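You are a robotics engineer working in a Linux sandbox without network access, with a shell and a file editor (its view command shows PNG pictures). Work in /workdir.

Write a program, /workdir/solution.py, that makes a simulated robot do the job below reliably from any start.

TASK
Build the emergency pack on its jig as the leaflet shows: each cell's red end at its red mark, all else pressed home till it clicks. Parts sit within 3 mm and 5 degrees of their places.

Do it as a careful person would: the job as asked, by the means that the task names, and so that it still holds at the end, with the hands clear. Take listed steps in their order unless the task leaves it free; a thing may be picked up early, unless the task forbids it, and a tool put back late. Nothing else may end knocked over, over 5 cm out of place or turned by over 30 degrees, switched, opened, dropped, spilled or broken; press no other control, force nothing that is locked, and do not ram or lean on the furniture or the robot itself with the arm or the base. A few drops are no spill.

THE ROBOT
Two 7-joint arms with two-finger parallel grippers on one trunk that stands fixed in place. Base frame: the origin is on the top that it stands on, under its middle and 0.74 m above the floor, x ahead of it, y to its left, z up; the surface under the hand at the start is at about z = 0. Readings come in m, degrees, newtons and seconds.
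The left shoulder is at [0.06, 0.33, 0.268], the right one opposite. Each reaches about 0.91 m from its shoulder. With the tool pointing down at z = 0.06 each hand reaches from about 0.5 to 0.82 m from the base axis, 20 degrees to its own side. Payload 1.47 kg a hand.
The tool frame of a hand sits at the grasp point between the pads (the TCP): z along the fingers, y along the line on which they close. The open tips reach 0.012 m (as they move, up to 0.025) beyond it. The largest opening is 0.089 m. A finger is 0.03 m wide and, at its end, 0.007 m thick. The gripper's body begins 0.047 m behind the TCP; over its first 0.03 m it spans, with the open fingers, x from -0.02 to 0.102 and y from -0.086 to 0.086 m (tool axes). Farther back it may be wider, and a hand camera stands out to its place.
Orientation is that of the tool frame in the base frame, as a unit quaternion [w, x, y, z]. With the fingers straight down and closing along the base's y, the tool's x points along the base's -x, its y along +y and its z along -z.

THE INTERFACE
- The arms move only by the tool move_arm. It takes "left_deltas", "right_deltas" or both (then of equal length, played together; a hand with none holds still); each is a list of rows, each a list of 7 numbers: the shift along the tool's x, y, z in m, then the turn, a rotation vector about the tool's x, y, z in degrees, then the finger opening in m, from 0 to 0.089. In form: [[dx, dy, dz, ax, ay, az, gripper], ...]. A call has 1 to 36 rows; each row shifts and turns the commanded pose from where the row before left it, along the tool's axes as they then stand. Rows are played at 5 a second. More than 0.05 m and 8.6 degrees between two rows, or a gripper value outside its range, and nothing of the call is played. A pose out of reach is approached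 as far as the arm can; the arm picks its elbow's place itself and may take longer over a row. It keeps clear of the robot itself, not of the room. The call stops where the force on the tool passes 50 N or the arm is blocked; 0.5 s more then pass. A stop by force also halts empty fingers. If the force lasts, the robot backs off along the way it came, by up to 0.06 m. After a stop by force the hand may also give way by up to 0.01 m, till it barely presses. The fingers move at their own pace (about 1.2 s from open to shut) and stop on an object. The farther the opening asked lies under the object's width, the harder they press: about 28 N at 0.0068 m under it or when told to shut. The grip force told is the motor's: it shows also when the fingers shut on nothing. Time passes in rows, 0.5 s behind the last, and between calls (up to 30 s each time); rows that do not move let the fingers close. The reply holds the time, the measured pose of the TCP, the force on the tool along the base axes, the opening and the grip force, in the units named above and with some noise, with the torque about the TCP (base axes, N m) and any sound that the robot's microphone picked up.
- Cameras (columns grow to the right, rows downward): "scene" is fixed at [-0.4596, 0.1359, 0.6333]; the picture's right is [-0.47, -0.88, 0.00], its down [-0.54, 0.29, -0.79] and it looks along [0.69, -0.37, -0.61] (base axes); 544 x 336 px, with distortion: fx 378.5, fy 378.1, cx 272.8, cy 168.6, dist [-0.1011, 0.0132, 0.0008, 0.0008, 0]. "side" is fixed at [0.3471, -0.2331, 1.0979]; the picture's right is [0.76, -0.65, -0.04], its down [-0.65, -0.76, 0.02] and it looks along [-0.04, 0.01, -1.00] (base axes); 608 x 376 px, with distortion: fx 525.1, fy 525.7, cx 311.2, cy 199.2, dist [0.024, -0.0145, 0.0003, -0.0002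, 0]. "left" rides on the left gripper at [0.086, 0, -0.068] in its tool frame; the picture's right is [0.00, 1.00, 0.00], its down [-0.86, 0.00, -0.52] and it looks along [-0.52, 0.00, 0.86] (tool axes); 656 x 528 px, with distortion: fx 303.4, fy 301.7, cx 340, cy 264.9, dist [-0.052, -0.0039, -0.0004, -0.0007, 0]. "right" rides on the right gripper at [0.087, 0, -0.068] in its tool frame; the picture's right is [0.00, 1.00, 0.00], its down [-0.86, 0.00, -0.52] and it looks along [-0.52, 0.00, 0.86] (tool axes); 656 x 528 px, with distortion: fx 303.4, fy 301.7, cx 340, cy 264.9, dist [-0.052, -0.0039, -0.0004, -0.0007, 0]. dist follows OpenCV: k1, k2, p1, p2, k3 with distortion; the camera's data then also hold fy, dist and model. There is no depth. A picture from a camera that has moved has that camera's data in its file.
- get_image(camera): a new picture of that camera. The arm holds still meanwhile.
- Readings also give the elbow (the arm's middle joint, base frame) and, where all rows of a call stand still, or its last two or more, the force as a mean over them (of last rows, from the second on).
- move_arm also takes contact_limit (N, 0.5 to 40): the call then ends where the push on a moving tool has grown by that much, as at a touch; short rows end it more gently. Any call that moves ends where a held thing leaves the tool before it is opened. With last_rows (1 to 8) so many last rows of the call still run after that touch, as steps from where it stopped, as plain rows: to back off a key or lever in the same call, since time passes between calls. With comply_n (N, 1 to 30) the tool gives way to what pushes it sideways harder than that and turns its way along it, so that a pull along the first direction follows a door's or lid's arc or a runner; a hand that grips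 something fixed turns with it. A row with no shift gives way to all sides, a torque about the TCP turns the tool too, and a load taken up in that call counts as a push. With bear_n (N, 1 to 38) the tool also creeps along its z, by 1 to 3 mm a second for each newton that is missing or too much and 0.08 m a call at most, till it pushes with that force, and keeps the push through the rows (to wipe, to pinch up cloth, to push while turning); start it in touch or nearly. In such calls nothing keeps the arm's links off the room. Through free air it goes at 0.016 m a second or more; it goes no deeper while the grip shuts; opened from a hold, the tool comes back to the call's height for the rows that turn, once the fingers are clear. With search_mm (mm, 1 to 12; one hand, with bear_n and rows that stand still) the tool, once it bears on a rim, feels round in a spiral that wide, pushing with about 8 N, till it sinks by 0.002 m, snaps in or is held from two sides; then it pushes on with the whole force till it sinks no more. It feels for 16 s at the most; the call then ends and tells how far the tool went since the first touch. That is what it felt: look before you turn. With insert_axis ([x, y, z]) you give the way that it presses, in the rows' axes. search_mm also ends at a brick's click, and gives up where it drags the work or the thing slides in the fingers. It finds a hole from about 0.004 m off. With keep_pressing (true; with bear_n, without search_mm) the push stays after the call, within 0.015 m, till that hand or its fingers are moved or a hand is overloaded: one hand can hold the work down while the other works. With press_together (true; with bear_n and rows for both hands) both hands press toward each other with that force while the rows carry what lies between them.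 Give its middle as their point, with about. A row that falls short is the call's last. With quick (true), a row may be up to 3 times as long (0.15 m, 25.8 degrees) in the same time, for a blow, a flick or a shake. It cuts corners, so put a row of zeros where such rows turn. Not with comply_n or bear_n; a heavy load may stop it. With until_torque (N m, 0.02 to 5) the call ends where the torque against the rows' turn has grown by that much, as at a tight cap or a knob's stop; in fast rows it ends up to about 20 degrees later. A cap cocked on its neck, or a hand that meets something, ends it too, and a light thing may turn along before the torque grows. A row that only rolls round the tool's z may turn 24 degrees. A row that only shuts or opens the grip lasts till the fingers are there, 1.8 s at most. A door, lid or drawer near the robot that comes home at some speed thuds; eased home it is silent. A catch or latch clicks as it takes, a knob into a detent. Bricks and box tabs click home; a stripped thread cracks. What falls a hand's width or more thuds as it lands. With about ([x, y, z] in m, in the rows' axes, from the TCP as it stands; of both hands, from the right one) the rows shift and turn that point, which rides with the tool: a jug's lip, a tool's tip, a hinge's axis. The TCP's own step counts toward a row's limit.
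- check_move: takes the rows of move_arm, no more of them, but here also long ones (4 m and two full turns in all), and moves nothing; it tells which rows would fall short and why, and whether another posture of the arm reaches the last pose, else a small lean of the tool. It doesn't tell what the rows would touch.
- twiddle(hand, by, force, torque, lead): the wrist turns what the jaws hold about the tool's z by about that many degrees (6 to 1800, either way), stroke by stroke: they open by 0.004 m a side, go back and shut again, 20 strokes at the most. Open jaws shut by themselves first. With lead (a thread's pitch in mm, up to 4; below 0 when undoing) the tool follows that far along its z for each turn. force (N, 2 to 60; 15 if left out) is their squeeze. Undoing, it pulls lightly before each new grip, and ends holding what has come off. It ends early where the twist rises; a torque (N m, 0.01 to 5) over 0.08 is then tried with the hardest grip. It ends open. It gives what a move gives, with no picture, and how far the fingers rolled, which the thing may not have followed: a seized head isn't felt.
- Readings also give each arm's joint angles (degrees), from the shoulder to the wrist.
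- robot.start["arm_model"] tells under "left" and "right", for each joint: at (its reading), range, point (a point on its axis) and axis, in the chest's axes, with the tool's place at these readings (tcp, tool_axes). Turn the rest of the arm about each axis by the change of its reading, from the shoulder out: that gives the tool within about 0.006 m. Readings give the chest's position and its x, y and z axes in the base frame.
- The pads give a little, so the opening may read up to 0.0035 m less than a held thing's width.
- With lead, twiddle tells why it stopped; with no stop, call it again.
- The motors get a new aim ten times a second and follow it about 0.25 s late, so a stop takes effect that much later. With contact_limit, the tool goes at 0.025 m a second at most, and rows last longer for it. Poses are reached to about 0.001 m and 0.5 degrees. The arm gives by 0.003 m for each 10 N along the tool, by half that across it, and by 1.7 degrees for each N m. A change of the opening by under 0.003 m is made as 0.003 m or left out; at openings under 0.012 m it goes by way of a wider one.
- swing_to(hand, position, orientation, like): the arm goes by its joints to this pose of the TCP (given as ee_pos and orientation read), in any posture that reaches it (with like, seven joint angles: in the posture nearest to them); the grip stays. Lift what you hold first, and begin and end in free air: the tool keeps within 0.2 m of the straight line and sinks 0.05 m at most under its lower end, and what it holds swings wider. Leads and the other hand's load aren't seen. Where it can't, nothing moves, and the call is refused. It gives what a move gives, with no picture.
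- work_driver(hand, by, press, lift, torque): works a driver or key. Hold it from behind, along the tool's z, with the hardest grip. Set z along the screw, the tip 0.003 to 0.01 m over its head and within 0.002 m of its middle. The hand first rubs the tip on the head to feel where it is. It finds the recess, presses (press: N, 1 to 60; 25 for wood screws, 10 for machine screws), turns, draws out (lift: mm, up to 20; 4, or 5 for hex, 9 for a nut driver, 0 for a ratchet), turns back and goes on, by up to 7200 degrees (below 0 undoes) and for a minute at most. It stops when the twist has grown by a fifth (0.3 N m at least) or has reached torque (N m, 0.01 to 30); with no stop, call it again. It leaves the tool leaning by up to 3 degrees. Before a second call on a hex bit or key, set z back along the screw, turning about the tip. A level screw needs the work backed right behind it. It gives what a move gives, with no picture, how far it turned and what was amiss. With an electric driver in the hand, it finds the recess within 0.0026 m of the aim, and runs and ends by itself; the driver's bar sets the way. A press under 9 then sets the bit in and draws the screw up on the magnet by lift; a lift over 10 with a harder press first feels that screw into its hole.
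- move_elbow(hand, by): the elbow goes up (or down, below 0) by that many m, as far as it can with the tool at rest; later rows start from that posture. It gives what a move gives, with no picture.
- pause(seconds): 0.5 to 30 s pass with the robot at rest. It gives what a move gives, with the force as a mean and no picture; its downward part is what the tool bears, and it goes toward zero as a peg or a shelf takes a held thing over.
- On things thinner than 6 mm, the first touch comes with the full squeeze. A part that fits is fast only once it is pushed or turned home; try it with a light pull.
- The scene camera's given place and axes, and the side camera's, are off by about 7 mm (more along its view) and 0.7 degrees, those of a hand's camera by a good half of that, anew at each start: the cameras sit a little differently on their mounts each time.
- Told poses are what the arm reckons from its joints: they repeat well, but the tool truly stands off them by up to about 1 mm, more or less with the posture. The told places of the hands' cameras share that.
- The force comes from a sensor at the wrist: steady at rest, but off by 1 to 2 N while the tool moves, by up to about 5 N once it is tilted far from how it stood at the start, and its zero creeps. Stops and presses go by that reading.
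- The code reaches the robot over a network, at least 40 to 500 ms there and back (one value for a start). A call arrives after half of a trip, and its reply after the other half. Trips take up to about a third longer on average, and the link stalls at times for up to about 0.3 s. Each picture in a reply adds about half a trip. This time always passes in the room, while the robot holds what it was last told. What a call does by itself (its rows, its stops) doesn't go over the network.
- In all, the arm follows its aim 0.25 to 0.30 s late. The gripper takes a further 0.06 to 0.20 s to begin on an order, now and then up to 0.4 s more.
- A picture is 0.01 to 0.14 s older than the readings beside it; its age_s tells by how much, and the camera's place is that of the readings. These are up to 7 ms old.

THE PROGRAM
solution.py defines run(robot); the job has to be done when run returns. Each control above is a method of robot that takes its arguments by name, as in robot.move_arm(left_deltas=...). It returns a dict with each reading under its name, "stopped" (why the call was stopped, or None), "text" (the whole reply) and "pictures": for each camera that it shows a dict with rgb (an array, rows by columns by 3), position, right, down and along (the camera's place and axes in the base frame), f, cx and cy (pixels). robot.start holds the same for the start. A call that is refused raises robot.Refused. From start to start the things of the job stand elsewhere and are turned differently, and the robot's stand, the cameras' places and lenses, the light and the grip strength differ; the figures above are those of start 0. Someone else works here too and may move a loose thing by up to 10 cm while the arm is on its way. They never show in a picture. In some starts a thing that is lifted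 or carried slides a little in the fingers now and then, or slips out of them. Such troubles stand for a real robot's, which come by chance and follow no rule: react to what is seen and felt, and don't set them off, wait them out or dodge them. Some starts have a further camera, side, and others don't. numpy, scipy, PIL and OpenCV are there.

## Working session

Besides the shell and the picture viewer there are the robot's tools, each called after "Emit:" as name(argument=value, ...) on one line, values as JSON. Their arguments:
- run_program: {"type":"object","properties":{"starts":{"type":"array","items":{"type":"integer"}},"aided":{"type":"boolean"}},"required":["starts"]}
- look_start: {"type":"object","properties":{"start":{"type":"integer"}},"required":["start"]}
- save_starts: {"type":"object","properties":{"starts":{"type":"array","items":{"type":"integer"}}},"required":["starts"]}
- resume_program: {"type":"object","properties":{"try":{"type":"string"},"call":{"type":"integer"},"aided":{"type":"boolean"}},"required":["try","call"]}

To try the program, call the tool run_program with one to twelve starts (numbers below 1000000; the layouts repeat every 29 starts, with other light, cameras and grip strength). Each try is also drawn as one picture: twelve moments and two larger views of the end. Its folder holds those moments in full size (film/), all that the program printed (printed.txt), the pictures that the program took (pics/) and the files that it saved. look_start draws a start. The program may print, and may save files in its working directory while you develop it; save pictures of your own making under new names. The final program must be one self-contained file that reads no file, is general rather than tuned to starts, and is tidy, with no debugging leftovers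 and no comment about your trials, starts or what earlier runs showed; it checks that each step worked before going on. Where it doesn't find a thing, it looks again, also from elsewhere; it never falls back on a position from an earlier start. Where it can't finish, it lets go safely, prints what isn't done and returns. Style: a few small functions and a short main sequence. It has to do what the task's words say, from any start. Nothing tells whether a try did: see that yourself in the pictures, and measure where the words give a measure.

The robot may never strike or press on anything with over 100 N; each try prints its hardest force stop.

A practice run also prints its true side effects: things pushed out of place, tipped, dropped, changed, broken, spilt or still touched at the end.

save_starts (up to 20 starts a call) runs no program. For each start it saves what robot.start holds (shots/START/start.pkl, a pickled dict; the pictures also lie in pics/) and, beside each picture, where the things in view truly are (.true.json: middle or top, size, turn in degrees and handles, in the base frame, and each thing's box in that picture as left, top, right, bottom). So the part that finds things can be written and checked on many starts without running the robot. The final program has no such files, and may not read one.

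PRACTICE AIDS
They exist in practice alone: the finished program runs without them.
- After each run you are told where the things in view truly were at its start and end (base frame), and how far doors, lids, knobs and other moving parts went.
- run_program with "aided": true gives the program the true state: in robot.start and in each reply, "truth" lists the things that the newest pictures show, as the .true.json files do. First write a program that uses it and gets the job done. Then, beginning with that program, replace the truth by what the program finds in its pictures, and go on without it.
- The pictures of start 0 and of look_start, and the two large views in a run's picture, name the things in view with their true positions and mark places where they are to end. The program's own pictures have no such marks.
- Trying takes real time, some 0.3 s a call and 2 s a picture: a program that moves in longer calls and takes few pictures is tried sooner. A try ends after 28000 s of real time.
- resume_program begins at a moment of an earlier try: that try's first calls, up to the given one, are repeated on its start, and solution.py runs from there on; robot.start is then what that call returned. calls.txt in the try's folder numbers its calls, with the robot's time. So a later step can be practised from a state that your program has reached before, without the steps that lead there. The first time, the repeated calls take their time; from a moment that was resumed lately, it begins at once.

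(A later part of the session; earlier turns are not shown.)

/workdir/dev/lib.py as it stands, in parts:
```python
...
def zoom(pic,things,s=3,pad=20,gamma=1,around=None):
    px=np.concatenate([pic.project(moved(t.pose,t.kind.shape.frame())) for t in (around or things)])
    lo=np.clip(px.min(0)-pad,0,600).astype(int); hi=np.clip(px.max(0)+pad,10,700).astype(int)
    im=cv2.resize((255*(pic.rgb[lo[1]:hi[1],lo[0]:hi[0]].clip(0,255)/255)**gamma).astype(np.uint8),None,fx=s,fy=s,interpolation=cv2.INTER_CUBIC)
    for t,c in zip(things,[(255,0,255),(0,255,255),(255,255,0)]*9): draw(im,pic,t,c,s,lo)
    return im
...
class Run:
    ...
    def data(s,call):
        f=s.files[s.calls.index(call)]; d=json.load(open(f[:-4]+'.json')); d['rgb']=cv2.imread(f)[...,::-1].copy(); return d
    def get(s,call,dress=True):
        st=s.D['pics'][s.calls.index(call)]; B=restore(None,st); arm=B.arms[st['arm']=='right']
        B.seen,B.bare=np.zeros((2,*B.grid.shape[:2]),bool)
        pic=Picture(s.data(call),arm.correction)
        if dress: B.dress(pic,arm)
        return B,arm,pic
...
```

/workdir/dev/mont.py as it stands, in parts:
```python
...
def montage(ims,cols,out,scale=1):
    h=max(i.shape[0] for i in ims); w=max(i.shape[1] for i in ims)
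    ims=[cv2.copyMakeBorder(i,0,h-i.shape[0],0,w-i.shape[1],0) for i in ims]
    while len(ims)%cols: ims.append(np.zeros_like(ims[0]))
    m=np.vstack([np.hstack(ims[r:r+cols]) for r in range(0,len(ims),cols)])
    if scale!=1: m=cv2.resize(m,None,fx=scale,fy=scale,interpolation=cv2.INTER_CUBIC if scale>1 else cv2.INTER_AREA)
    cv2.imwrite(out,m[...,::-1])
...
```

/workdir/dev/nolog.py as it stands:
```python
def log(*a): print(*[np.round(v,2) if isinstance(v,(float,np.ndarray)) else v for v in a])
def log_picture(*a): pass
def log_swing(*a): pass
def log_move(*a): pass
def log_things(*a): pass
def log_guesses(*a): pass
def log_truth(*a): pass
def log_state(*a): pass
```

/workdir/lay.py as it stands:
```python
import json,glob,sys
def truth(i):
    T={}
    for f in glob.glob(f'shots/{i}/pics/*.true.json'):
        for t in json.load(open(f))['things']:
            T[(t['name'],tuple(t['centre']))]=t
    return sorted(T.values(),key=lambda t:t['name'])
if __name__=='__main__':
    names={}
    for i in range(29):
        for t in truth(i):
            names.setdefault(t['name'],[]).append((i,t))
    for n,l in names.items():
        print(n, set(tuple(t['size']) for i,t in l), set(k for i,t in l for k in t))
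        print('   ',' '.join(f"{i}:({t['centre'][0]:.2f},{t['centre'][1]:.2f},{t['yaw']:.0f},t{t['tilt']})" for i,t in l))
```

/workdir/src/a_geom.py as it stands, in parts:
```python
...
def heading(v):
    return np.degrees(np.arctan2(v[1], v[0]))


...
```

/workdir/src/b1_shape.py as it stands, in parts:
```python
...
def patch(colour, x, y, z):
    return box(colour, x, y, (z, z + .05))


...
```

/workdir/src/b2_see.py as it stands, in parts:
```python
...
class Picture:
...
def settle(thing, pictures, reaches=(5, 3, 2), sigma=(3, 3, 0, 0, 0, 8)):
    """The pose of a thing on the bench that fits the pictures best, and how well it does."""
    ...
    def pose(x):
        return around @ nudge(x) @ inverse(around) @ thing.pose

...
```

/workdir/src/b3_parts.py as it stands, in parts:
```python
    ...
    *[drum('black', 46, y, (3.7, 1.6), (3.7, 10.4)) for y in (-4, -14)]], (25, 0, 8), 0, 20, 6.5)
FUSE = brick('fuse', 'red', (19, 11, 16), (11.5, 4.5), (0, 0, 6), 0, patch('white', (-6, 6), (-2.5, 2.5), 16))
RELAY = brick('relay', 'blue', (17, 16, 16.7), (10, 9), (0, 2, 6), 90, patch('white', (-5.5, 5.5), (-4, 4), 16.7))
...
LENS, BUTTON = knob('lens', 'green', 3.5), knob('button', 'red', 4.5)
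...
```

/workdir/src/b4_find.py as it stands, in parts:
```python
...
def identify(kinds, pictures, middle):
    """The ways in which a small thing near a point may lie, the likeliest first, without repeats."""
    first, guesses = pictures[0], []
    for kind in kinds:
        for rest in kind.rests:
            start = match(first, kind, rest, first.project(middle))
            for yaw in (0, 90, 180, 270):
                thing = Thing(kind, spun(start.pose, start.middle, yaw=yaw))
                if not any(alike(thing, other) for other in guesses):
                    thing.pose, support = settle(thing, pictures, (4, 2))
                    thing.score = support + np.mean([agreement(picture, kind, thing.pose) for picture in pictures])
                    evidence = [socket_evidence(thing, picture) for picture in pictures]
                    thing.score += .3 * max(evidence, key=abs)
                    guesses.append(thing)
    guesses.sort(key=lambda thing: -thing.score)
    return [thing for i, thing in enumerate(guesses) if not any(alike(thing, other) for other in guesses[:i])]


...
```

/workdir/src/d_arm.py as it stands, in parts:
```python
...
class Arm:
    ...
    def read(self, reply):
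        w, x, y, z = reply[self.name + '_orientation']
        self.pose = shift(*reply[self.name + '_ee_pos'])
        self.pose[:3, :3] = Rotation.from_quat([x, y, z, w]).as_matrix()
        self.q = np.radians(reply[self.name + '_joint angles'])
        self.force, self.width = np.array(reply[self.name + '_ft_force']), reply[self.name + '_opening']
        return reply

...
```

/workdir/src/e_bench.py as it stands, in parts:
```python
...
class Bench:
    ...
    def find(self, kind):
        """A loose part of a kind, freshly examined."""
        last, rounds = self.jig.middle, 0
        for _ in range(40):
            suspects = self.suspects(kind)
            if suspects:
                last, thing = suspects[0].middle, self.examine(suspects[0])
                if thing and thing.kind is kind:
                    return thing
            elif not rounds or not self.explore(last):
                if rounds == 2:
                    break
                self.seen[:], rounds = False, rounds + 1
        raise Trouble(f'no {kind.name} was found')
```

```bash
cd /workdir; cat src/g_work.py dev/hooks.py dev/build.py dev/lib.py; ls runs
```

```text
# ---------------------------------------------------------------- taking, putting and seating

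def hover(arm, tool, height):
    """Swings to this height over a tool pose."""
    q, cost = arm.costs([tool], arm.opening, [], height, -1)
    if cost[0] == np.inf:
        raise Trouble(f'the {arm.name} arm cannot reach the place')
    arm.swing(q[0])


def measure_hold(arm, picture, sigma=(1.5, .5, .3, .3, 1.5, .5), reaches=(6, 3, 2)):
    """How the held thing sits in the fingers in a picture, and how well that fits."""
    tool, around = inverse(arm.mount @ arm.correction), shift(z=tip_reach(arm.width) - .006)

    def held(x):
        return around @ nudge(x) @ inverse(around) @ arm.held

    x, support = adjust([(picture, arm.load)], lambda x: [tool @ held(x)], sigma, reaches)
    log('hold', x, support)  #dev
    return held(x), support


def measure_parent(bench, picture, parent):
    """Where a picture shows the thing that the next part goes on, and how well that fits."""
    things = list({bench.jig: 0, parent: 0})

    def poses(x):
        whole = bench.jig.pose @ nudge(x) @ inverse(bench.jig.pose)
        return [whole @ thing.pose @ nudge(x[6:] * (thing is not bench.jig)) for thing in things]

    x, support = adjust([(picture, thing) for thing in things], lambda x: inverse(picture.camera) @ poses(x),
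                        (1, 1, .6, .15, .15, .3, .5, .5, .1, 0, 0, .3), (6, 3, 2))
    log('parent', x, support)  #dev
    return poses(x)[-1], support


def take(bench, thing, plan):
    """Takes a thing as planned and lifts it."""
    arm, thing.pose = plan.arm, plan.pose
    arm.other.park()
    arm.grip(plan.width + SLACK)
    hover(arm, thing.pose @ plan.grasp, LIFT)
    for _ in range(3):
        before, picture = thing.pose, arm.picture()
        thing.pose, support = settle(thing, [picture], (10, 5, 3, 2), (3, 3, 0, 0, 0, 8 * (len(thing.kind.twins) < 12)))
        log('over', thing.kind.name, np.multiply(gap(before, thing.pose), (1e3, 1)), support)  #dev
        if support < .4:
            thing.sure = False
            raise Trouble(f'the {thing.kind.name} is no longer where it was seen')
        arm.line(raised(thing.pose @ plan.grasp, LIFT - .016))
        if np.linalg.norm(thing.pose[:3, 3] - before[:3, 3]) < 2 * MM:
            break
    log_truth(bench, thing)  #dev
    if arm.line(thing.pose @ plan.grasp, .004, contact_limit=6)['stopped']:
        raise Trouble(f'the fingers met something on the way to the {thing.kind.name}')
    arm.grip(0)
    if not -4.5 * MM < arm.width - plan.width < 2 * MM:
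        raise Trouble(f'the fingers did not close on the {thing.kind.name}')
    arm.load, arm.held = thing, inverse(arm.pose) @ thing.pose
    bench.loose.remove(thing)
    arm.rise(LIFT)


def lower(arm, tool, limit=4):
    """Goes down toward a tool pose, slowly at the end, until something is touched; returns the height left."""
    if not arm.line(raised(tool, 3 * MM), .004, contact_limit=limit + 2)['stopped']:
        arm.line(raised(tool, -2 * MM), .0007, contact_limit=limit)
    return arm.pose[2, 3] - tool[2, 3]


def release(bench, arm):
    """Lets go of the held thing; returns it with the pose it was left in."""
    thing, thing.pose = arm.load, arm.pose @ arm.held
    arm.grip(min(OPEN, arm.width + .008))
    arm.load = None
    return thing


def put(bench, arm, goal):
    """Sets the held thing down on the bench."""
    hover(arm, goal @ inverse(arm.held), LIFT)
    lower(arm, goal @ inverse(arm.held))
    thing = release(bench, arm)
    thing.sure = False
    bench.loose.append(thing)
    arm.rise(LIFT)


def clicked(reply):
    return 'click' in reply['text'].lower()


def insert(bench, arm, step):
    """Lines the held part up with its seat and presses it home."""
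    kind, parent = step.kind, bench.parent(step)
    seat = parent.pose @ step.seat
    top = max(moved(thing.pose, thing.kind.shape.corners)[:, 2].max() for thing in (bench.jig, *bench.seated))
    hover(arm, seat @ inverse(arm.held), top - seat[2, 3] + .012)
    for height in (kind.entry + 4 * MM, kind.entry + 1.5 * MM):
        picture = arm.picture()
        arm.held, held = measure_hold(arm, picture)
        pose, seen = measure_parent(bench, picture, parent)
        if held < .3:
            raise Trouble(f'the {kind.name} is not in the fingers as it should be')
        tool = pose @ step.seat @ inverse(arm.held)
        arm.line(raised(tool, arm.aim[2, 3] - tool[2, 3]))
        arm.line(raised(tool, height), .004, contact_limit=5)
        log('aim', (inverse(tool) @ arm.pose)[:3, 3] * 1e3, rotation_vector(inverse(tool) @ arm.pose))  #dev
    reply = arm.line(raised(tool, -2 * MM), .001, contact_limit=3)
    log('touch', (inverse(tool) @ arm.pose)[:3, 3] * 1e3)  #dev
    arm.picture()
    for force in (6, 12, 24, 37):
        if clicked(reply):
            break
        reply = arm.bear(force)
        log('press', force, (inverse(tool) @ arm.pose)[:3, 3] * 1e3, rotation_vector(inverse(tool) @ arm.pose))  #dev
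    arm.bear(2)
    arm.picture()
    if arm.line(raised(arm.aim, 3 * MM), .001, contact_limit=3)['stopped'] is None:  #dev
        arm.bear(5)  #dev
        arm.bear(2)  #dev
    thing = release(bench, arm)
    thing.pose = seat
    bench.seated.append(thing)
    arm.rise(LIFT)
    arm.picture()
    log_truth(bench, thing)  #dev


def fit_part(bench, step):
    kind = step.kind
    for _ in range(6):
        thing = bench.find(kind)
        plan = choose_plan(bench, thing, bench.parent(step).pose @ step.seat)
        log('plan', kind.name, plan.arm.name, plan.cost, 'seat' if plan.goal is None else plan.goal[:3, 3])  #dev
        take(bench, thing, plan)
        if plan.goal is None:
            return insert(bench, plan.arm, step)
        put(bench, plan.arm, plan.goal)
    raise Trouble(f'the {kind.name} could not be stood up within reach')


def prepare(robot):
    bench = Bench(robot)
    bench.find_jig()
    bench.make_room()
    bench.calibrate()
    bench.survey()
    return bench


def run(robot):
    bench = prepare(robot)
    for step in STEPS[len(bench.seated):]:
        log_state(bench)  #dev
        fit_part(bench, step)
    for arm in bench.arms:
        arm.park()


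# ---------------------------------------------------------------- dev hooks
import pickle, time, base64, zlib, traceback
np.set_printoptions(suppress=True, linewidth=200)
DEV = dict(calls=0, pics=[], states={}, truth=None, t=0., resume=None, stop=99)
ALL = {k.name: k for k in (*KINDS, JIG, LEAFLET)}


def log(*a):
    print(f"[{DEV['calls']}]", *[np.round(v, 2) if isinstance(v, (float, np.ndarray, np.floating)) else v for v in a])


def pack(t):
    return t and (t.kind.name, t.pose.copy(), t.distance, t.score, t.sure)


def unpack(p):
    if p is None:
        return None
    t = Thing(ALL[p[0]], *p[1:4]); t.sure = p[4]
    return t


def dump(bench, grids=True):
    return dict(jig=pack(bench.jig), leaflet=pack(bench.leaflet), loose=[pack(t) for t in bench.loose], seated=[pack(t) for t in bench.seated],
                seen=bench.seen.copy() if grids else None, bare=bench.bare.copy() if grids else None, failures=bench.failures,
                arms=[dict({k: getattr(a, k) for k in ('opening', 'held', 'rest', 'correction', 'mount', 'q', 'pose', 'aim', 'width', 'chain_data')}, load=pack(a.load)) for a in bench.arms])


def restore(robot, s):
    bench = Bench.__new__(Bench)
    bench.robot, bench.arms = robot, []
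    for name, d in zip(('left', 'right'), s['arms']):
        a = Arm.__new__(Arm); a.__dict__.update(d); a.robot, a.name, a.bench, a.load = robot, name, bench, unpack(d['load'])
        a.aim = d.get('aim', a.pose); a.chain = Chain(*a.chain_data); bench.arms.append(a)
    bench.stand = stand_blocks([arm.chain.foot for arm in bench.arms])
    bench.grid = np.stack(np.meshgrid(*[np.arange(SQUARE / 2 - half, half, SQUARE) for half in BENCH], [0]), -1)[:, :, 0]
    bench.jig, bench.leaflet, bench.failures, bench.seen, bench.bare = unpack(s['jig']), unpack(s['leaflet']), s['failures'], s['seen'], s['bare']
    bench.loose, bench.seated = [unpack(p) for p in s['loose']], [unpack(p) for p in s['seated']]
    return bench


def log_picture(arm, picture):
    DEV['pics'].append(dict(dump(arm.bench, False), call=DEV['calls'], arm=arm.name))


def log_swing(arm, q, reply):
    if reply['stopped'] or abs(arm.q - q).max() > .3:
        log('SWING', arm.name, np.degrees(arm.q - q), reply["stopped"])


def notes(reply):
    skip = ('time_s', 'left_', 'right_', 'chest', 'truth', 'left joints', 'right joints')
    return ' | '.join(l for l in reply['text'].split('\n') if l.strip() and not l.startswith(skip)).replace('the force on the tool changed by as much as was asked; the commanded pose now lies on the row\'s line, as far along as the tool got', 'touch')[:420]


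def log_move(arm, rows, options, reply):
    extra = notes(reply)
    log('   ', arm.name[0], len(rows), np.sum(rows, 0)[:3] * 1e3, {k: v for k, v in options.items() if k not in ('insert_axis', 'comply_n')} or '', 'z', arm.pose[2, 3] * 1e3, 'e', ((inverse(arm.aim) @ arm.pose)[:3, 3] * 1e3).round(1),
        'F', arm.force, 'w', arm.width * 1e3, reply[arm.name + '_grasp_force'], extra)


def log_things(bench):
    log('things', ' '.join(f"{t.kind.name[:4]}({t.middle[0]*1e3:.0f},{t.middle[1]*1e3:.0f},{t.score:.2f})" for t in bench.loose if not getattr(t, 'told', 0)))
    for t in bench.loose:
        t.told = 1


def log_guesses(guesses):
    log('guess', ' '.join(f"{t.kind.name[:4]}:{t.score:.2f}/{t.pose[2,2]:.0f}/{heading(t.pose[:,2]):.0f}" for t in guesses[:4]))


def log_truth(bench, thing):
    truth = DEV['truth']
    truth = truth.get('things') if isinstance(truth, dict) else truth
    if truth:
        t = min(truth, key=lambda t: np.linalg.norm(np.subtract(t['centre'], thing.middle)))
        log('truth', t['name'], (np.subtract(t['centre'], thing.middle)) * 1e3, 'yaw', t['yaw'], heading(thing.pose[:, 0]), 'tilt', t.get('tilt'))


def log_state(bench):
    DEV['states'][DEV['calls']] = dump(bench)
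    log('STATE', len(bench.seated), STEPS[len(bench.seated)][0].name, 't', DEV['t'], 'cpu', time.process_time())
    if len(bench.seated) >= DEV['stop']:
        raise SystemExit


class Counted:
    def __init__(self, robot):
        self.robot = robot

    def __getattr__(self, name):
        f = getattr(self.robot, name)
        if name in ('start', 'Refused'):
            return f

        def call(**k):
            reply = f(**k)
            DEV['calls'] += 1
            DEV['t'] = reply.get('time_s', DEV['t'])
            DEV['truth'] = reply.get('truth') or DEV['truth']
            return reply
        return call


_run, _prepare, _arm_init = run, prepare, Arm.__init__


def _init(self, robot, name, bench):
    self.chain_data = robot.start['arm_model'][name], np.array(robot.start['chest position'])
    _arm_init(self, robot, name, bench)


Arm.__init__ = _init


def prepare(robot):
    if DEV['resume']:
        DEV['calls'], s = pickle.loads(zlib.decompress(base64.b64decode(DEV['resume'])))
        DEV['start'] = s
        return restore(robot, s)
    return _prepare(robot)


def run(robot):
    try:
        _run(Counted(robot))
    except SystemExit:
        pass
    except Exception:
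        print(traceback.format_exc())
    log('END t', DEV['t'], 'cpu', time.process_time())
    pickle.dump(DEV, open('dev.pkl', 'wb'))
"""build.py [final] [resume=RUN:CALL] [stop=N] [extra=file]"""
import sys,glob,pickle,zlib,base64,re
opts=dict((a.split('=')+[''])[:2] for a in sys.argv[1:])
s=''.join(open(f).read() for f in sorted(glob.glob('/workdir/src/*.py'))).rstrip()+'\n'
if 'final' in opts:
    s=''.join(l for l in s.splitlines(True) if not l.rstrip().endswith('#dev'))
else:
    if 'extra' in opts: s+='\n\n'+open(opts['extra']).read()
    s+=open('/workdir/dev/hooks.py').read()
    if 'resume' in opts:
        r,c=opts['resume'].split(':'); D=pickle.load(open(glob.glob(f'/workdir/runs/{r}*/dev.pkl')[0],'rb'))
        c=int(c)
        if c not in D['states']:
            g=D['states'][max(k for k in D['states'] if k<=c)] if any(k<=c for k in D['states']) else D['start']
            D['states'][c]=dict([p for p in D['pics'] if p['call']==c][0],seen=g['seen'],bare=g['bare'])
        s+=f"\nDEV['resume'] = {base64.b64encode(zlib.compress(pickle.dumps((int(c),D['states'][int(c)]))))!r}\n"
    if 'stop' in opts: s+=f"DEV['stop'] = {opts['stop']}\n"
compile(s,'solution.py','exec')
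open('/workdir/solution.py','w').write(s); print(len(s.splitlines()),'lines')
import sys,pickle,time,glob,json,os; sys.path.insert(0,'/workdir/dev'); sys.path.insert(0,'/workdir')
from mont import *
import lay
for f in sorted(glob.glob('/workdir/src/*.py')): exec(compile(open(f).read(),f,'exec'))
def paint(pic): return (PALETTE[pic.classes]).astype(np.uint8)
def draw(im,pic,thing,col=(255,0,255),s=1,off=(0,0)):
    L=inverse(pic.camera)@thing.pose; pts,n,ch=outline(pic,thing,L)
    for p in pic.pixels(moved(L,pts)): cv2.circle(im,tuple(int(v) for v in np.round(((p-off+.5)*s-.5)*16)),12,col,-1,cv2.LINE_AA,4)
    return im
def zoom(pic,things,s=3,pad=20,gamma=1,around=None):
    px=np.concatenate([pic.project(moved(t.pose,t.kind.shape.frame())) for t in (around or things)])
    lo=np.clip(px.min(0)-pad,0,600).astype(int); hi=np.clip(px.max(0)+pad,10,700).astype(int)
    im=cv2.resize((255*(pic.rgb[lo[1]:hi[1],lo[0]:hi[0]].clip(0,255)/255)**gamma).astype(np.uint8),None,fx=s,fy=s,interpolation=cv2.INTER_CUBIC)
    for t,c in zip(things,[(255,0,255),(0,255,255),(255,255,0)]*9): draw(im,pic,t,c,s,lo)
    return im
exec(open('/workdir/dev/nolog.py').read())
class Fake:
    class Refused(Exception): pass
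    def __init__(s,i): s.start=pickle.load(open(f'/workdir/shots/{i}/start.pkl','rb'))
def true_jig(i):
    cells=[t for t in lay.truth(i) if 'cell' in t['name']]
    return shift(*np.mean([t['centre'] for t in cells],0)[:2])@turn(z=cells[0]['yaw'])@shift(-.255,.11)
def true_leaflet(i):
    t=[t for t in lay.truth(i) if 'leaf' in t['name']][0]
    return shift(*t['centre'][:2])@turn(z=t['yaw'])@shift(y=-.0965)
class Sim(Fake):
    """kinematics only"""
    def __init__(s,i): Fake.__init__(s,i); s.state={k:v for k,v in s.start.items() if k!='pictures'}; s.state['stopped']=None; s.n=0
    def put(s,hand,q):
        T=s.bench.arms[hand=='right'].chain.forward(q)[0][0]; x,y,z,w=Rotation.from_matrix(T[:3,:3]).as_quat()
        s.state.update({hand+'_ee_pos':T[:3,3],hand+'_orientation':[w,x,y,z],hand+'_joint angles':np.degrees(q)}); return s.state
    def swing_to(s,hand,position,orientation,like): s.n+=1; return s.put(hand,np.radians(like))
    def move_arm(s,left_deltas=None,right_deltas=None,**k):
        hand='left' if left_deltas else 'right'; a=s.bench.arms[hand=='right']; T=a.pose
        for r in left_deltas or right_deltas: T=T@shift(*r[:3])@turn(*r[3:6])
        s.state[hand+'_opening']=r[6]
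        return s.put(hand,a.chain.solve(T,a.q)[0][0])
def sim_bench(i):
    r=Sim(i); r.bench=B=Bench(r); return B
KEY={'case':CASE,'board':BOARD,'fuse':FUSE,'relay':RELAY,'green lamp':GREEN,'orange':ORANGE,'cord':CORD,'cell':CELL,'lid':LID,'cover':COVER,'lens':LENS,'button':BUTTON}
def kind_of(n): return next((k for s,k in KEY.items() if s in n),None)
def true_bench(i,rng=None):
    B=sim_bench(i); B.jig=Thing(JIG,true_jig(i)); B.leaflet=Thing(LEAFLET,true_leaflet(i)@LEAN); B.make_room()
    for t in lay.truth(i):
        k=kind_of(t['name'])
        if k:
            rest=k.rests[1 if k is FUSE else 2 if k in(GREEN,ORANGE,CORD) else 0]
            B.loose.append(Thing(k,shift(*t['centre'][:2])@turn(z=t['yaw']+(rng.integers(4)*90 if rng and k.socket else 0))@rest))
    sq=B.squares; balls=np.c_[sq.reshape(-1,3),np.zeros(B.bare.size)][:,None]
    B.bare=(clearance(balls,[t.block() for t in B.things]+B.tall).reshape(B.bare.shape)>.01)&(abs(B.grid[...,0])<.5)&(abs(B.grid[...,1]+.05)<.3); B.seen[:]=True
    return B
_h={}; _src=open('/workdir/dev/hooks.py').read(); exec(_src[:_src.index('def log(')]+_src[_src.index('def pack('):_src.index('def log_picture(')])
class Run:
    def __init__(s,r):
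        s.dir=glob.glob(f'/workdir/runs/{int(r):03d}_*')[0]; s.D=pickle.load(open(s.dir+'/dev.pkl','rb'))
        s.files=[f for f in sorted(glob.glob(s.dir+'/pics/*.png')) if not os.path.basename(f).startswith('000')]
        s.files.sort(key=lambda f:int(os.path.basename(f).split('_')[0])); s.files=s.files[-len(s.D['pics']):]
        s.calls=[p['call'] for p in s.D['pics']]
    def data(s,call):
        f=s.files[s.calls.index(call)]; d=json.load(open(f[:-4]+'.json')); d['rgb']=cv2.imread(f)[...,::-1].copy(); return d
    def get(s,call,dress=True):
        st=s.D['pics'][s.calls.index(call)]; B=restore(None,st); arm=B.arms[st['arm']=='right']
        B.seen,B.bare=np.zeros((2,*B.grid.shape[:2]),bool)
        pic=Picture(s.data(call),arm.correction)
        if dress: B.dress(pic,arm)
        return B,arm,pic
def full(pic,things,s=1):
    im=cv2.resize(pic.rgb.clip(0,255).astype(np.uint8),None,fx=s,fy=s,interpolation=cv2.INTER_CUBIC)
    for t,c in zip(things,[(255,0,255),(0,255,255),(255,255,0)]*9): draw(im,pic,t,c,s)
    return im
003_start8
004_start8
005_start4
006_start4
007_start23
008_start25
009_start15
010_start15
011_start15
012_start15
013_start15
014_start15
```

View /workdir/start0/pics/000_side.png

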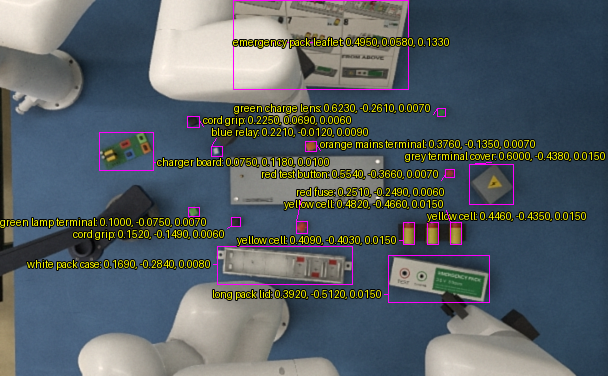

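```bash
cd /workdir; ls runs/014_start15 view | head -100; tail -80 runs/014_start15/printed.txt | cut -c1-260; cat dev/mont.py dev/refit.py
```

```text
runs/014_start15:
calls.txt
dev.pkl
film
film.png
pics
printed.txt
solution.py

view:
a.png
b.png
c.png
scene0.png
scene1.png
side0.png
side1.png
[98] parent [ 0.63 -0.34 -0.37  0.    0.04 -0.02  0.17 -0.3  -0.02  0.    0.   -0.03] 0.92
[99]     l 1 [-0.7  0.1  0. ]  z 71.6 e [ 0.1 -0.2 -0.5] F [ 0.1  0.2 -0.5] w 20.0 27.8 
[100]     l 3 [ 0.07  0.01 11.88] {'contact_limit': 5} z 59.6 e [ 0.1  0.1 -0.4] F [ 0.   0.2 -0.5] w 20.0 28.3 
[100] aim [  0.02   0.09 -10.88] [-0.17 -0.21 -0.31]
[101] hold [-0.01 -0.04  0.01  0.12  0.1   0.01] 0.83
[101] parent [-0.47 -0.27 -0.08  0.01  0.    0.01 -0.12 -0.37 -0.01  0.    0.   -0.09] 0.86
[102]     l 1 [ 1.46  0.01 -0.01]  z 59.2 e [ 0.6 -0.4  0. ] F [ 0.2  0.1 -1. ] w 20.0 27.9 
[103]     l 1 [ 0.02 -0.    2.19] {'contact_limit': 5} z 57.0 e [ 0.7 -0.2  0. ] F [ 0.4  0.  -0.6] w 20.0 27.4 
[103] aim [ 0.64 -0.17 -7.97] [ 0.04  0.   -0.32]
[104]     l 11 [ 0.09 -0.01 10.  ] {'contact_limit': 3} z 55.9 e [ 0.2  0.3 -8.9] F [-0.1 -0.4  0.5] w 20.0 27.6 stopped in row 5 (left hand): touch
[104] touch [ 0.18  0.27 -6.87]
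[106]     l 8 [0.  0.  0.4] {'bear_n': 6} z 55.6 e [-0.6  0.7 -0.1] F [ 0.4 -0.7  3.4] w 20.0 27.7 
[106] press 6 [-0.46  0.92 -6.56] [-0.28  0.02 -0.16]
[107]     l 8 [ 0.  -0.   0.4] {'bear_n': 12} z 55.2 e [-0.4  0.4  0. ] F [-2.4  1.5 12.7] w 20.0 27.9 
[107] press 12 [-0.82  1.36 -6.16] [-0.4  -0.71 -0.48]
[108]     l 8 [ 0.01 -0.    0.4 ] {'bear_n': 24} z 54.7 e [-0.2 -0.5  0.1] F [-1.1 -0.4 22.5] w 20.0 28.0 
[108] press 24 [-1.06  0.88 -5.66] [-1.12 -0.6  -0.97]
[109]     l 8 [ 0.01 -0.01  0.4 ] {'bear_n': 37} z 44.6 e [ 0.7 -1.5  9.7] F [ 1.7 -0.6 32.9] w 20.0 27.9 
[109] press 37 [-0.49 -0.48  4.44] [-0.31 -0.63  0.  ]
[110]     l 8 [ 0.01 -0.    0.4 ] {'bear_n': 2} z 44.7 e [-0.  -0.2 -0.5] F [ 3.1 -1.7  0.1] w 20.0 28.2 
[112]     l 4 [-0.04  0.01 -3.  ] {'contact_limit': 3} z 45.1 e [ 0.2 -0.1  2.6] F [ 2.8 -2.6 -1.4] w 20.0 28.3 stopped in row 2 (left hand): touch
[113]     l 1 [0. 0. 0.]  z 45.7 e [ 0.8 -2.  -0.6] F [0.8 0.3 1.6] w 28.0 0.0 
[114]     l 3 [ -0.75   0.29 -35.99]  z 80.7 e [ 0.4 -2.3  0.4] F [ 0.2  0.  -0.3] w 28.0 0.0 
[115] truth charger board [-0.85  0.28  0.6 ] yaw -95.0 -95.27 tilt 0
[115] STATE 2 fuse t 213.8 cpu 14.73
[116]     l 1 [0. 0. 0.]  z 80.4 e [ 0.5 -2.2  0.7] F [ 0.1  0.5 -0.3] w 88.8 0.1 
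[118] things butt(440,65,1.00)
[118] guess fuse:1.48/0/85 fuse:1.43/0/-95 butt:1.20/0/90 fuse:1.16/-1/85
[122] guess fuse:1.55/0/85 fuse:1.07/0/-95 butt:1.05/-1/-111 butt:0.89/0/12
[122] plan fuse left 1.95 [0.62 0.44 0.  ]
[123]     l 1 [0. 0. 0.]  z 49.5 e [-0.9 -0.   0.4] F [ 0.5 -0.5  0.6] w 31.2 0.1 
[127] over fuse [0.84 0.13] 0.78
[128]     l 2 [ 4.84 -0.38 15.27]  z 49.0 e [ 0.4  0.3 -0.3] F [ 0.1  0.2 -0.3] w 31.2 0.1 
[128] truth red fuse [ 0.14 -0.44  0.5 ] yaw 175.0 174.48 tilt 90
[129]     l 6 [ 5.18 -0.   19.32] {'contact_limit': 6} z 29.0 e [ 0.6 -0.2 -0.3] F [ 0.   0.3 -0.5] w 31.2 0.0 
[130]     l 1 [0. 0. 0.]  z 29.1 e [ 0.6  0.  -0.4] F [0.  0.3 0. ] w 18.8 27.3 
[131]     l 3 [ -9.32  -0.   -34.77]  z 65.4 e [-0.5  0.1 -0.5] F [ 0.   0.2 -0.5] w 18.8 27.8 
[136]     l 9 [-29.71   0.08  14.37] {'contact_limit': 6} z 31.4 e [ 0.1 -0.1  0.5] F [-0.7  1.1 -0.1] w 18.8 28.1 
[137]     l 8 [-4.5   0.01  2.18] {'contact_limit': 4} z 29.0 e [ 2.5  0.1 -0.5] F [-0.7  1.4  0.3] w 18.8 28.2 stopped in row 8 (left hand): touch
[138]     l 1 [0. 0. 0.]  z 29.0 e [0. 0. 0.] F [-0.7  1.2 -0.5] w 26.4 0.0 
[139]     l 3 [ 32.43  -0.12 -15.63]  z 64.1 e [-0.8  0.3  0.4] F [-0.7  1.3 -0.3] w 26.4 0.1 
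[140]     l 1 [0. 0. 0.]  z 64.2 e [-0.8  0.1  0.2] F [-0.5  1.3 -0.5] w 88.4 0.0 
[144] things butt(619,444,0.98)
[144] guess fuse:1.29/-1/-84 butt:1.23/0/53 butt:1.18/-1/-87 butt:1.17/0/150
[148] guess butt:1.03/0/153 butt:0.97/0/-127 butt:0.96/0/-166 butt:0.95/0/7
[151] guess butt:0.92/-1/-86 butt:0.91/0/-174 butt:0.89/0/153 butt:0.89/0/7
[156] things butt(175,3,0.94)
[156] guess butt:1.90/-1/8 butt:1.75/1/0 butt:1.61/0/-2 butt:1.46/0/177
[158] things cell(226,-188,0.87) cell(230,-140,0.81) cell(235,-91,0.80)
[160] things lid(424,-186,0.77) cord(237,184,0.54)
[162] things cell(231,-140,0.93) cell(236,-91,0.93) cell(227,-188,0.88)
[164] things cove(383,-341,0.92)
[168] things 
[172] things lid(425,-186,0.79)
[178] things 
[182] things oran(440,545,1.02) rela(438,502,0.95)
[187] things 
[192] things 
[195] things 
[198] things 
[201] things cord(264,535,0.56)
[206] things 
[210] things cord(222,-115,0.67) cord(220,-163,0.64) cord(224,-72,0.52)
[214] things 
[219] things 
[221] things 
Traceback (most recent call last):
  File "solution.py", line 1637, in run
    _run(Counted(robot))
    ~~~~^^^^^^^^^^^^^^^^
  File "solution.py", line 1507, in run
    fit_part(bench, step)
    ~~~~~~~~^^^^^^^^^^^^^
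  File "solution.py", line 1484, in fit_part
    thing = bench.find(kind)
  File "solution.py", line 1232, in find
    raise Trouble(f'no {kind.name} was found')
<run_path>.Trouble: no fuse was found

[221] END t 544.1 cpu 168.66
import pickle,sys,cv2,numpy as np
def montage(ims,cols,out,scale=1):
    h=max(i.shape[0] for i in ims); w=max(i.shape[1] for i in ims)
    ims=[cv2.copyMakeBorder(i,0,h-i.shape[0],0,w-i.shape[1],0) for i in ims]
    while len(ims)%cols: ims.append(np.zeros_like(ims[0]))
    m=np.vstack([np.hstack(ims[r:r+cols]) for r in range(0,len(ims),cols)])
    if scale!=1: m=cv2.resize(m,None,fx=scale,fy=scale,interpolation=cv2.INTER_CUBIC if scale>1 else cv2.INTER_AREA)
    cv2.imwrite(out,m[...,::-1])
def crop(im,x,y,w,h,s=1,gain=1):
    c=cv2.convertScaleAbs(im[max(0,y):y+h,max(0,x):x+w],alpha=gain)
    return cv2.resize(c,None,fx=s,fy=s,interpolation=cv2.INTER_CUBIC)
def grid_view(pic,T,z,rng,s,step=10,gamma=1):
    a,b=np.meshgrid(np.arange(rng[0],rng[1],s),np.arange(rng[3],rng[2],-s))
    P=np.stack([a,b,0*a+z],-1)*1e-3
    im=(255*(pic.sample(P@T[:3,:3].T+T[:3,3])/255.)**gamma).astype(np.uint8)
    for u in np.arange(-300,300,step):
        for v in np.arange(-300,300,step):
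            cv2.circle(im,(int(round((u-rng[0])/s)),int(round((rng[3]-v)/s))),2 if u%50==0 and v%50==0 else 1,(255,255,0) if u==0 or v==0 else (255,0,255),-1)
    return im
from lib import *
def refit(views,make,p0,names,sig,ncam=1,nposes=1,reaches=(6,3,2,2),show=None):
    """views: (picture, cam index, [(key, base pose fn)]) ; make(p)->{key:Kind}"""
def fitdims(pics,cams,make,p0,sig,poses,psig,csig=(4,4,4,.5,.5,.5),reaches=(6,3,2,2)):
    """make(p)-> list of Kinds ; poses: list of poses (one per kind), each with psig[k] (6); pics with told+correction"""
    p0=np.array(p0,float); n=len(p0); K=len(poses); nc=max(cams)+1
    S=np.r_[sig,np.concatenate(psig),np.tile(csig,nc)]; x=np.zeros(len(S)); free=np.flatnonzero(S)
    base=[p.camera.copy() for p in pics]
    def state(x): return [poses[k]@nudge(x[n+6*k:]) for k in range(K)],[base[i]@nudge(x[n+6*K+6*c:]) for i,c in enumerate(cams)]
    for reach in reaches:
        kinds=make(p0+x[:n]); P,C=state(x); things=[Thing(k,T) for k,T in zip(kinds,P)]
        dk=[make(p0+x[:n]+.05*np.eye(n)[j]) for j in range(n)]
        obs=[]
        for i,pic in enumerate(pics):
            pic.camera=C[i]; pic.scene=[t for t in pic.scene if t.kind.name not in [k.name for k in kinds]]+things
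            for k,t in enumerate(things):
                L=inverse(C[i])@t.pose; pts,nr,col=outline(pic,t,L)
                if not len(pts): continue
                px=pic.pixels(moved(L,pts)); off,w=find_edges(pic,px,nr,col,reach)
                from scipy.spatial import cKDTree
                D=np.zeros((n,len(pts),3))
                for j in range(n):
                    e=dk[j][k].shape.edges[1]; d=e[cKDTree(e).query(pts)[1]]-pts; d[np.linalg.norm(d,axis=1)>.2e-3]=0; D[j]=d/.05
                obs.append((i,k,pts,nr,(px*nr).sum(1)+off,w,D))
        x0=x.copy(); W=np.concatenate([o[5] for o in obs])
        def res(x):
            P,C=state(x)
            return np.concatenate([(pics[i].pixels(moved(inverse(C[i])@P[k],pts+np.tensordot(x[:n]-x0[:n],D,1)))*nr).sum(1)-f for i,k,pts,nr,f,w,D in obs])
        e=res(x); J=np.stack([(res(x+.01*np.eye(len(x))[j])-e)/.01 for j in free],1); dx=np.zeros(len(free)); pr=1/S[free]**2
        for width in np.geomspace(reach,max(.5,reach/5),6):
            w=W/(1+((e+J@dx)/width)**2)**2; H=(J.T*w)@J+np.diag(pr); dx=-np.linalg.solve(H,(J.T*w)@e+pr*x[free])
        x[free]+=dx
    sup=np.mean((W>.1)/(1+(e+J@dx)**4)); P,C=state(x)
    for pic,c in zip(pics,C): pic.camera=c
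    return p0+x[:n],x[n:n+6*K].reshape(-1,6),x[n+6*K:].reshape(-1,6),sup,[Thing(k,T) for k,T in zip(make(p0+x[:n]),P)]
```

```bash
cd /workdir; ./r <<'E'
from lib import *
R=Run(14); print(R.calls)
ims=[]
for c in (118,122,127,144,148,151):
    ims.append(R.data(c)['rgb'])
montage(ims,3,'view/a.png',.75)
E
ls runs/004_start8/pics runs/005_start4/pics | head -60
```

```text
[7, 10, 12, 14, 16, 20, 22, 24, 26, 28, 31, 34, 38, 42, 45, 48, 51, 53, 59, 66, 69, 73, 79, 83, 86, 91, 98, 101, 105, 111, 115, 118, 122, 127, 144, 148, 151, 156, 158, 160, 162, 164, 168, 172, 178, 182, 187, 192, 195, 198, 201, 206, 210, 214, 219, 221]
runs/004_start8/pics:
000_left.json
000_left.png
000_right.json
000_right.png
000_scene.json
000_scene.png
000_side.json
000_side.png
003_left.json
003_left.png
006_left.json
006_left.png
008_left.json
008_left.png
010_left.json
010_left.png
012_left.json
012_left.png
015_left.json
015_left.png
017_left.json
017_left.png
020_left.json
020_left.png
022_left.json
022_left.png
024_left.json
024_left.png
027_left.json
027_left.png
029_left.json
029_left.png

runs/005_start4/pics:
000_left.json
000_left.png
000_right.json
000_right.png
000_scene.json
000_scene.png
000_side.json
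000_side.png
005_left.json
005_left.png
007_left.json
007_left.png
009_left.json
009_left.png
012_left.json
012_left.png
015_left.json
015_left.png
017_left.json
017_left.png
020_left.json
020_left.png
022_left.json
022_left.png
026_left.json
```

View /workdir/view/a.png

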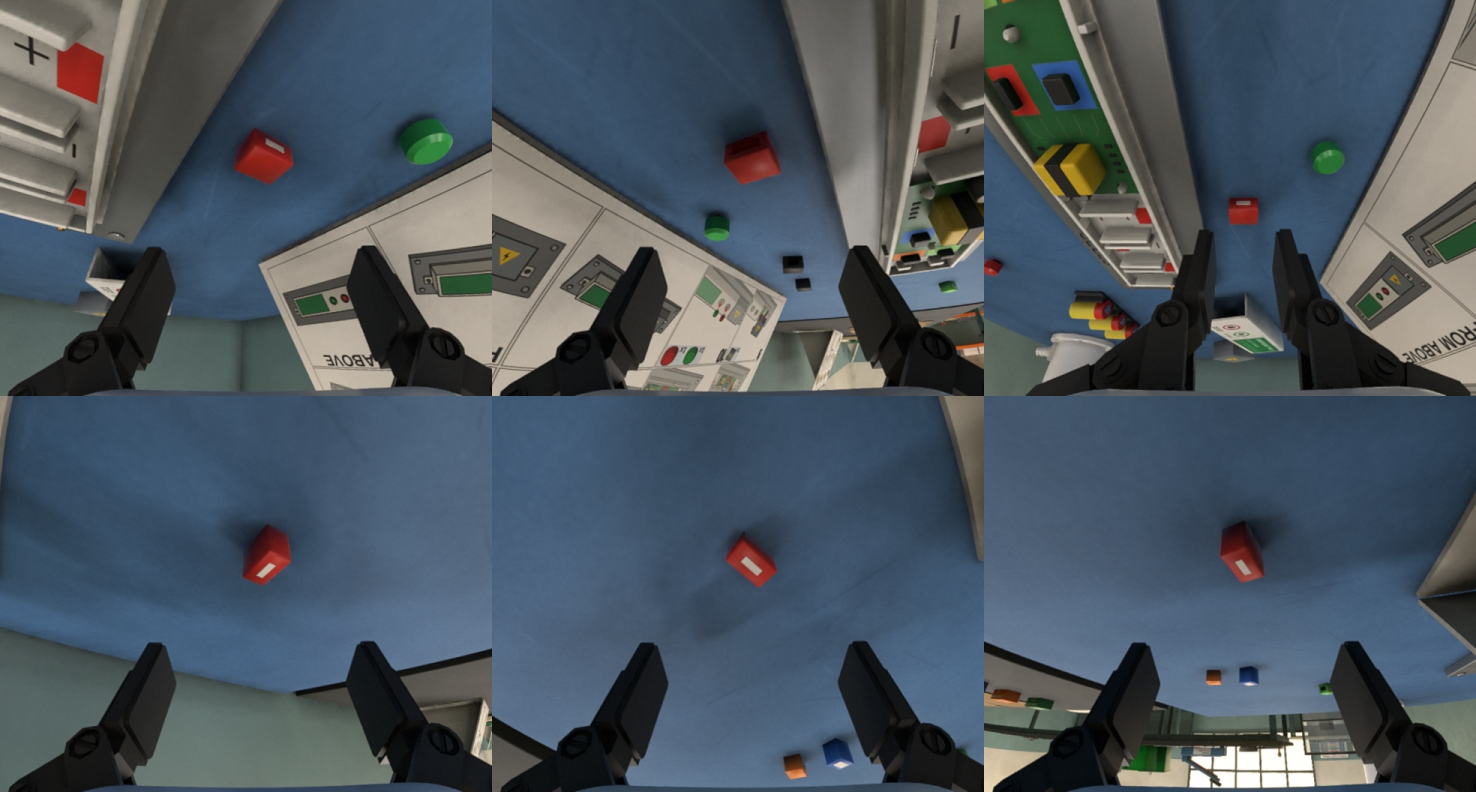

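```bash
cd /workdir; python3 - <<'E'
import re
p='src/b3_parts.py'; s=open(p).read()
s=s.replace("patch('white', (-6, 6), (-2.5, 2.5), 16))","patch('white', (-4.5, 4.5), (-1.6, 1.6), 16))")
open(p,'w').write(s)
p='src/b4_find.py'; s=open(p).read()
s=s.replace("thing.pose, support = settle(thing, pictures, (4, 2))","thing.pose, support = settle(thing, pictures, (10, 5, 3, 2))")
open(p,'w').write(s)
E
./r <<'E'
from lib import *
R=Run(14)
def show(gs): print(' '.join(f"{t.kind.name[:4]}:{t.score:.2f}/{t.pose[2,2]:.0f}/{heading(t.pose[:,2]):.0f}/{heading(t.pose[:,0]):.0f}" for t in gs[:5]))
ims=[]
for cs,m in (((118,),(.44,.065,.006)),((122,),(.44,.065,.006)),((118,122),(.44,.065,.006)),((144,),(.619,.444,.007)),((148,),(.619,.444,.007)),((151,),(.619,.444,.007)),((144,148),(.619,.444,.007)),((144,148,151),(.619,.444,.007)),((156,),(.175,.003,.007))):
    pics=[R.get(c)[2] for c in cs]; t=time.time()
    gs=identify([FUSE,BUTTON],pics,np.array(m)); print(cs,round(time.time()-t,1)); show(gs)
    ims.append(zoom(pics[-1],gs[:1],4,15,.7))
montage(ims,5,'view/a.png')
E
```

```text
(118,) 0.2
fuse:1.77/0/85/175 fuse:1.43/0/-95/-5 fuse:1.19/-1/85/175 butt:1.16/1/0/-108 butt:1.16/0/-5/85
(122,) 0.2
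fuse:1.74/0/84/174 fuse:1.33/0/-96/-6 butt:1.13/0/177/177 butt:1.11/-1/175/-95 butt:1.10/0/40/130
(118, 122) 0.3
fuse:1.60/0/85/175 fuse:1.11/0/-96/-6 butt:1.07/-1/-98/-8 butt:1.04/0/-3/87 butt:1.00/0/-176/-86
(144,) 0.2
fuse:1.61/1/0/-174 fuse:1.29/-1/-84/6 butt:1.25/-1/-72/18 butt:1.18/0/27/27 butt:1.15/1/0/-154
(148,) 0.2
fuse:1.42/1/0/-174 fuse:1.09/0/-176/-176 butt:1.03/0/-110/-110 butt:0.97/0/-0/-0 butt:0.95/0/147/147
(151,) 0.2
fuse:1.29/1/0/-175 butt:0.89/0/153/-117 fuse:0.89/0/-101/-101 butt:0.88/0/-156/-156 butt:0.86/0/12/12
(144, 148) 0.3
fuse:1.31/1/0/-176 butt:1.00/-1/-73/17 butt:0.95/0/103/103 butt:0.93/1/0/-154 butt:0.92/0/20/110
(144, 148, 151) 0.5
fuse:1.28/1/0/-174 butt:0.87/1/0/-155 butt:0.84/0/11/11 butt:0.84/0/101/-169 butt:0.83/-1/-78/12
(156,) 0.2
butt:1.88/-1/-4/86 butt:1.81/1/0/-159 butt:1.61/0/-2/88 butt:1.47/0/177/-93 butt:1.46/0/-95/-5
```

View /workdir/view/a.png

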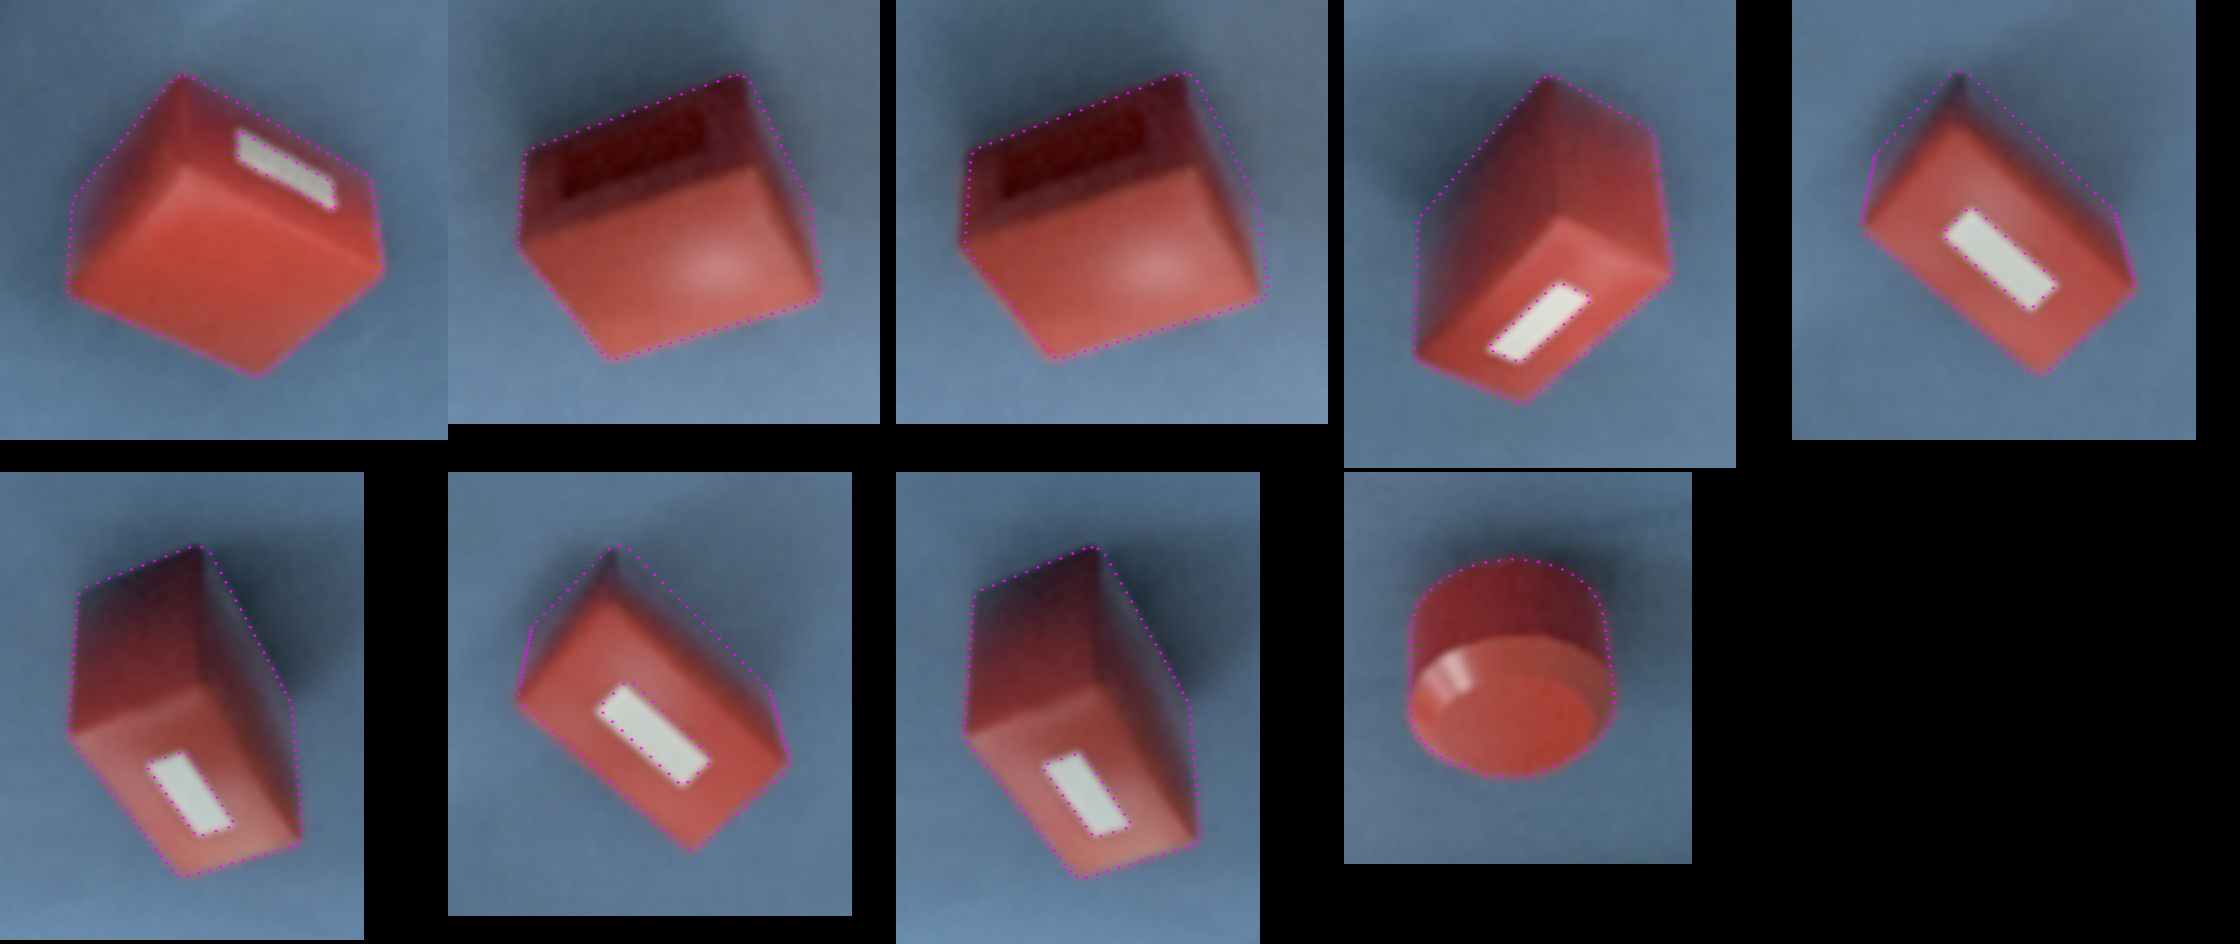

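```bash
cd /workdir; python3 - <<'E'
p='src/b4_find.py'; s=open(p).read()
s=s.replace("thing.score += .3 * max(evidence, key=abs)","thing.score += .3 * max(evidence, key=abs) + .25 * min(0, thing.pose[2, 2])")
open(p,'w').write(s)
p='src/e_bench.py'; s=open(p).read()
s=s.replace("for _ in range(40):\n            suspects","for _ in range(8):\n            suspects")
open(p,'w').write(s)
E
python3 dev/build.py stop=6 resume=014:144
```

```text
1646 lines
```

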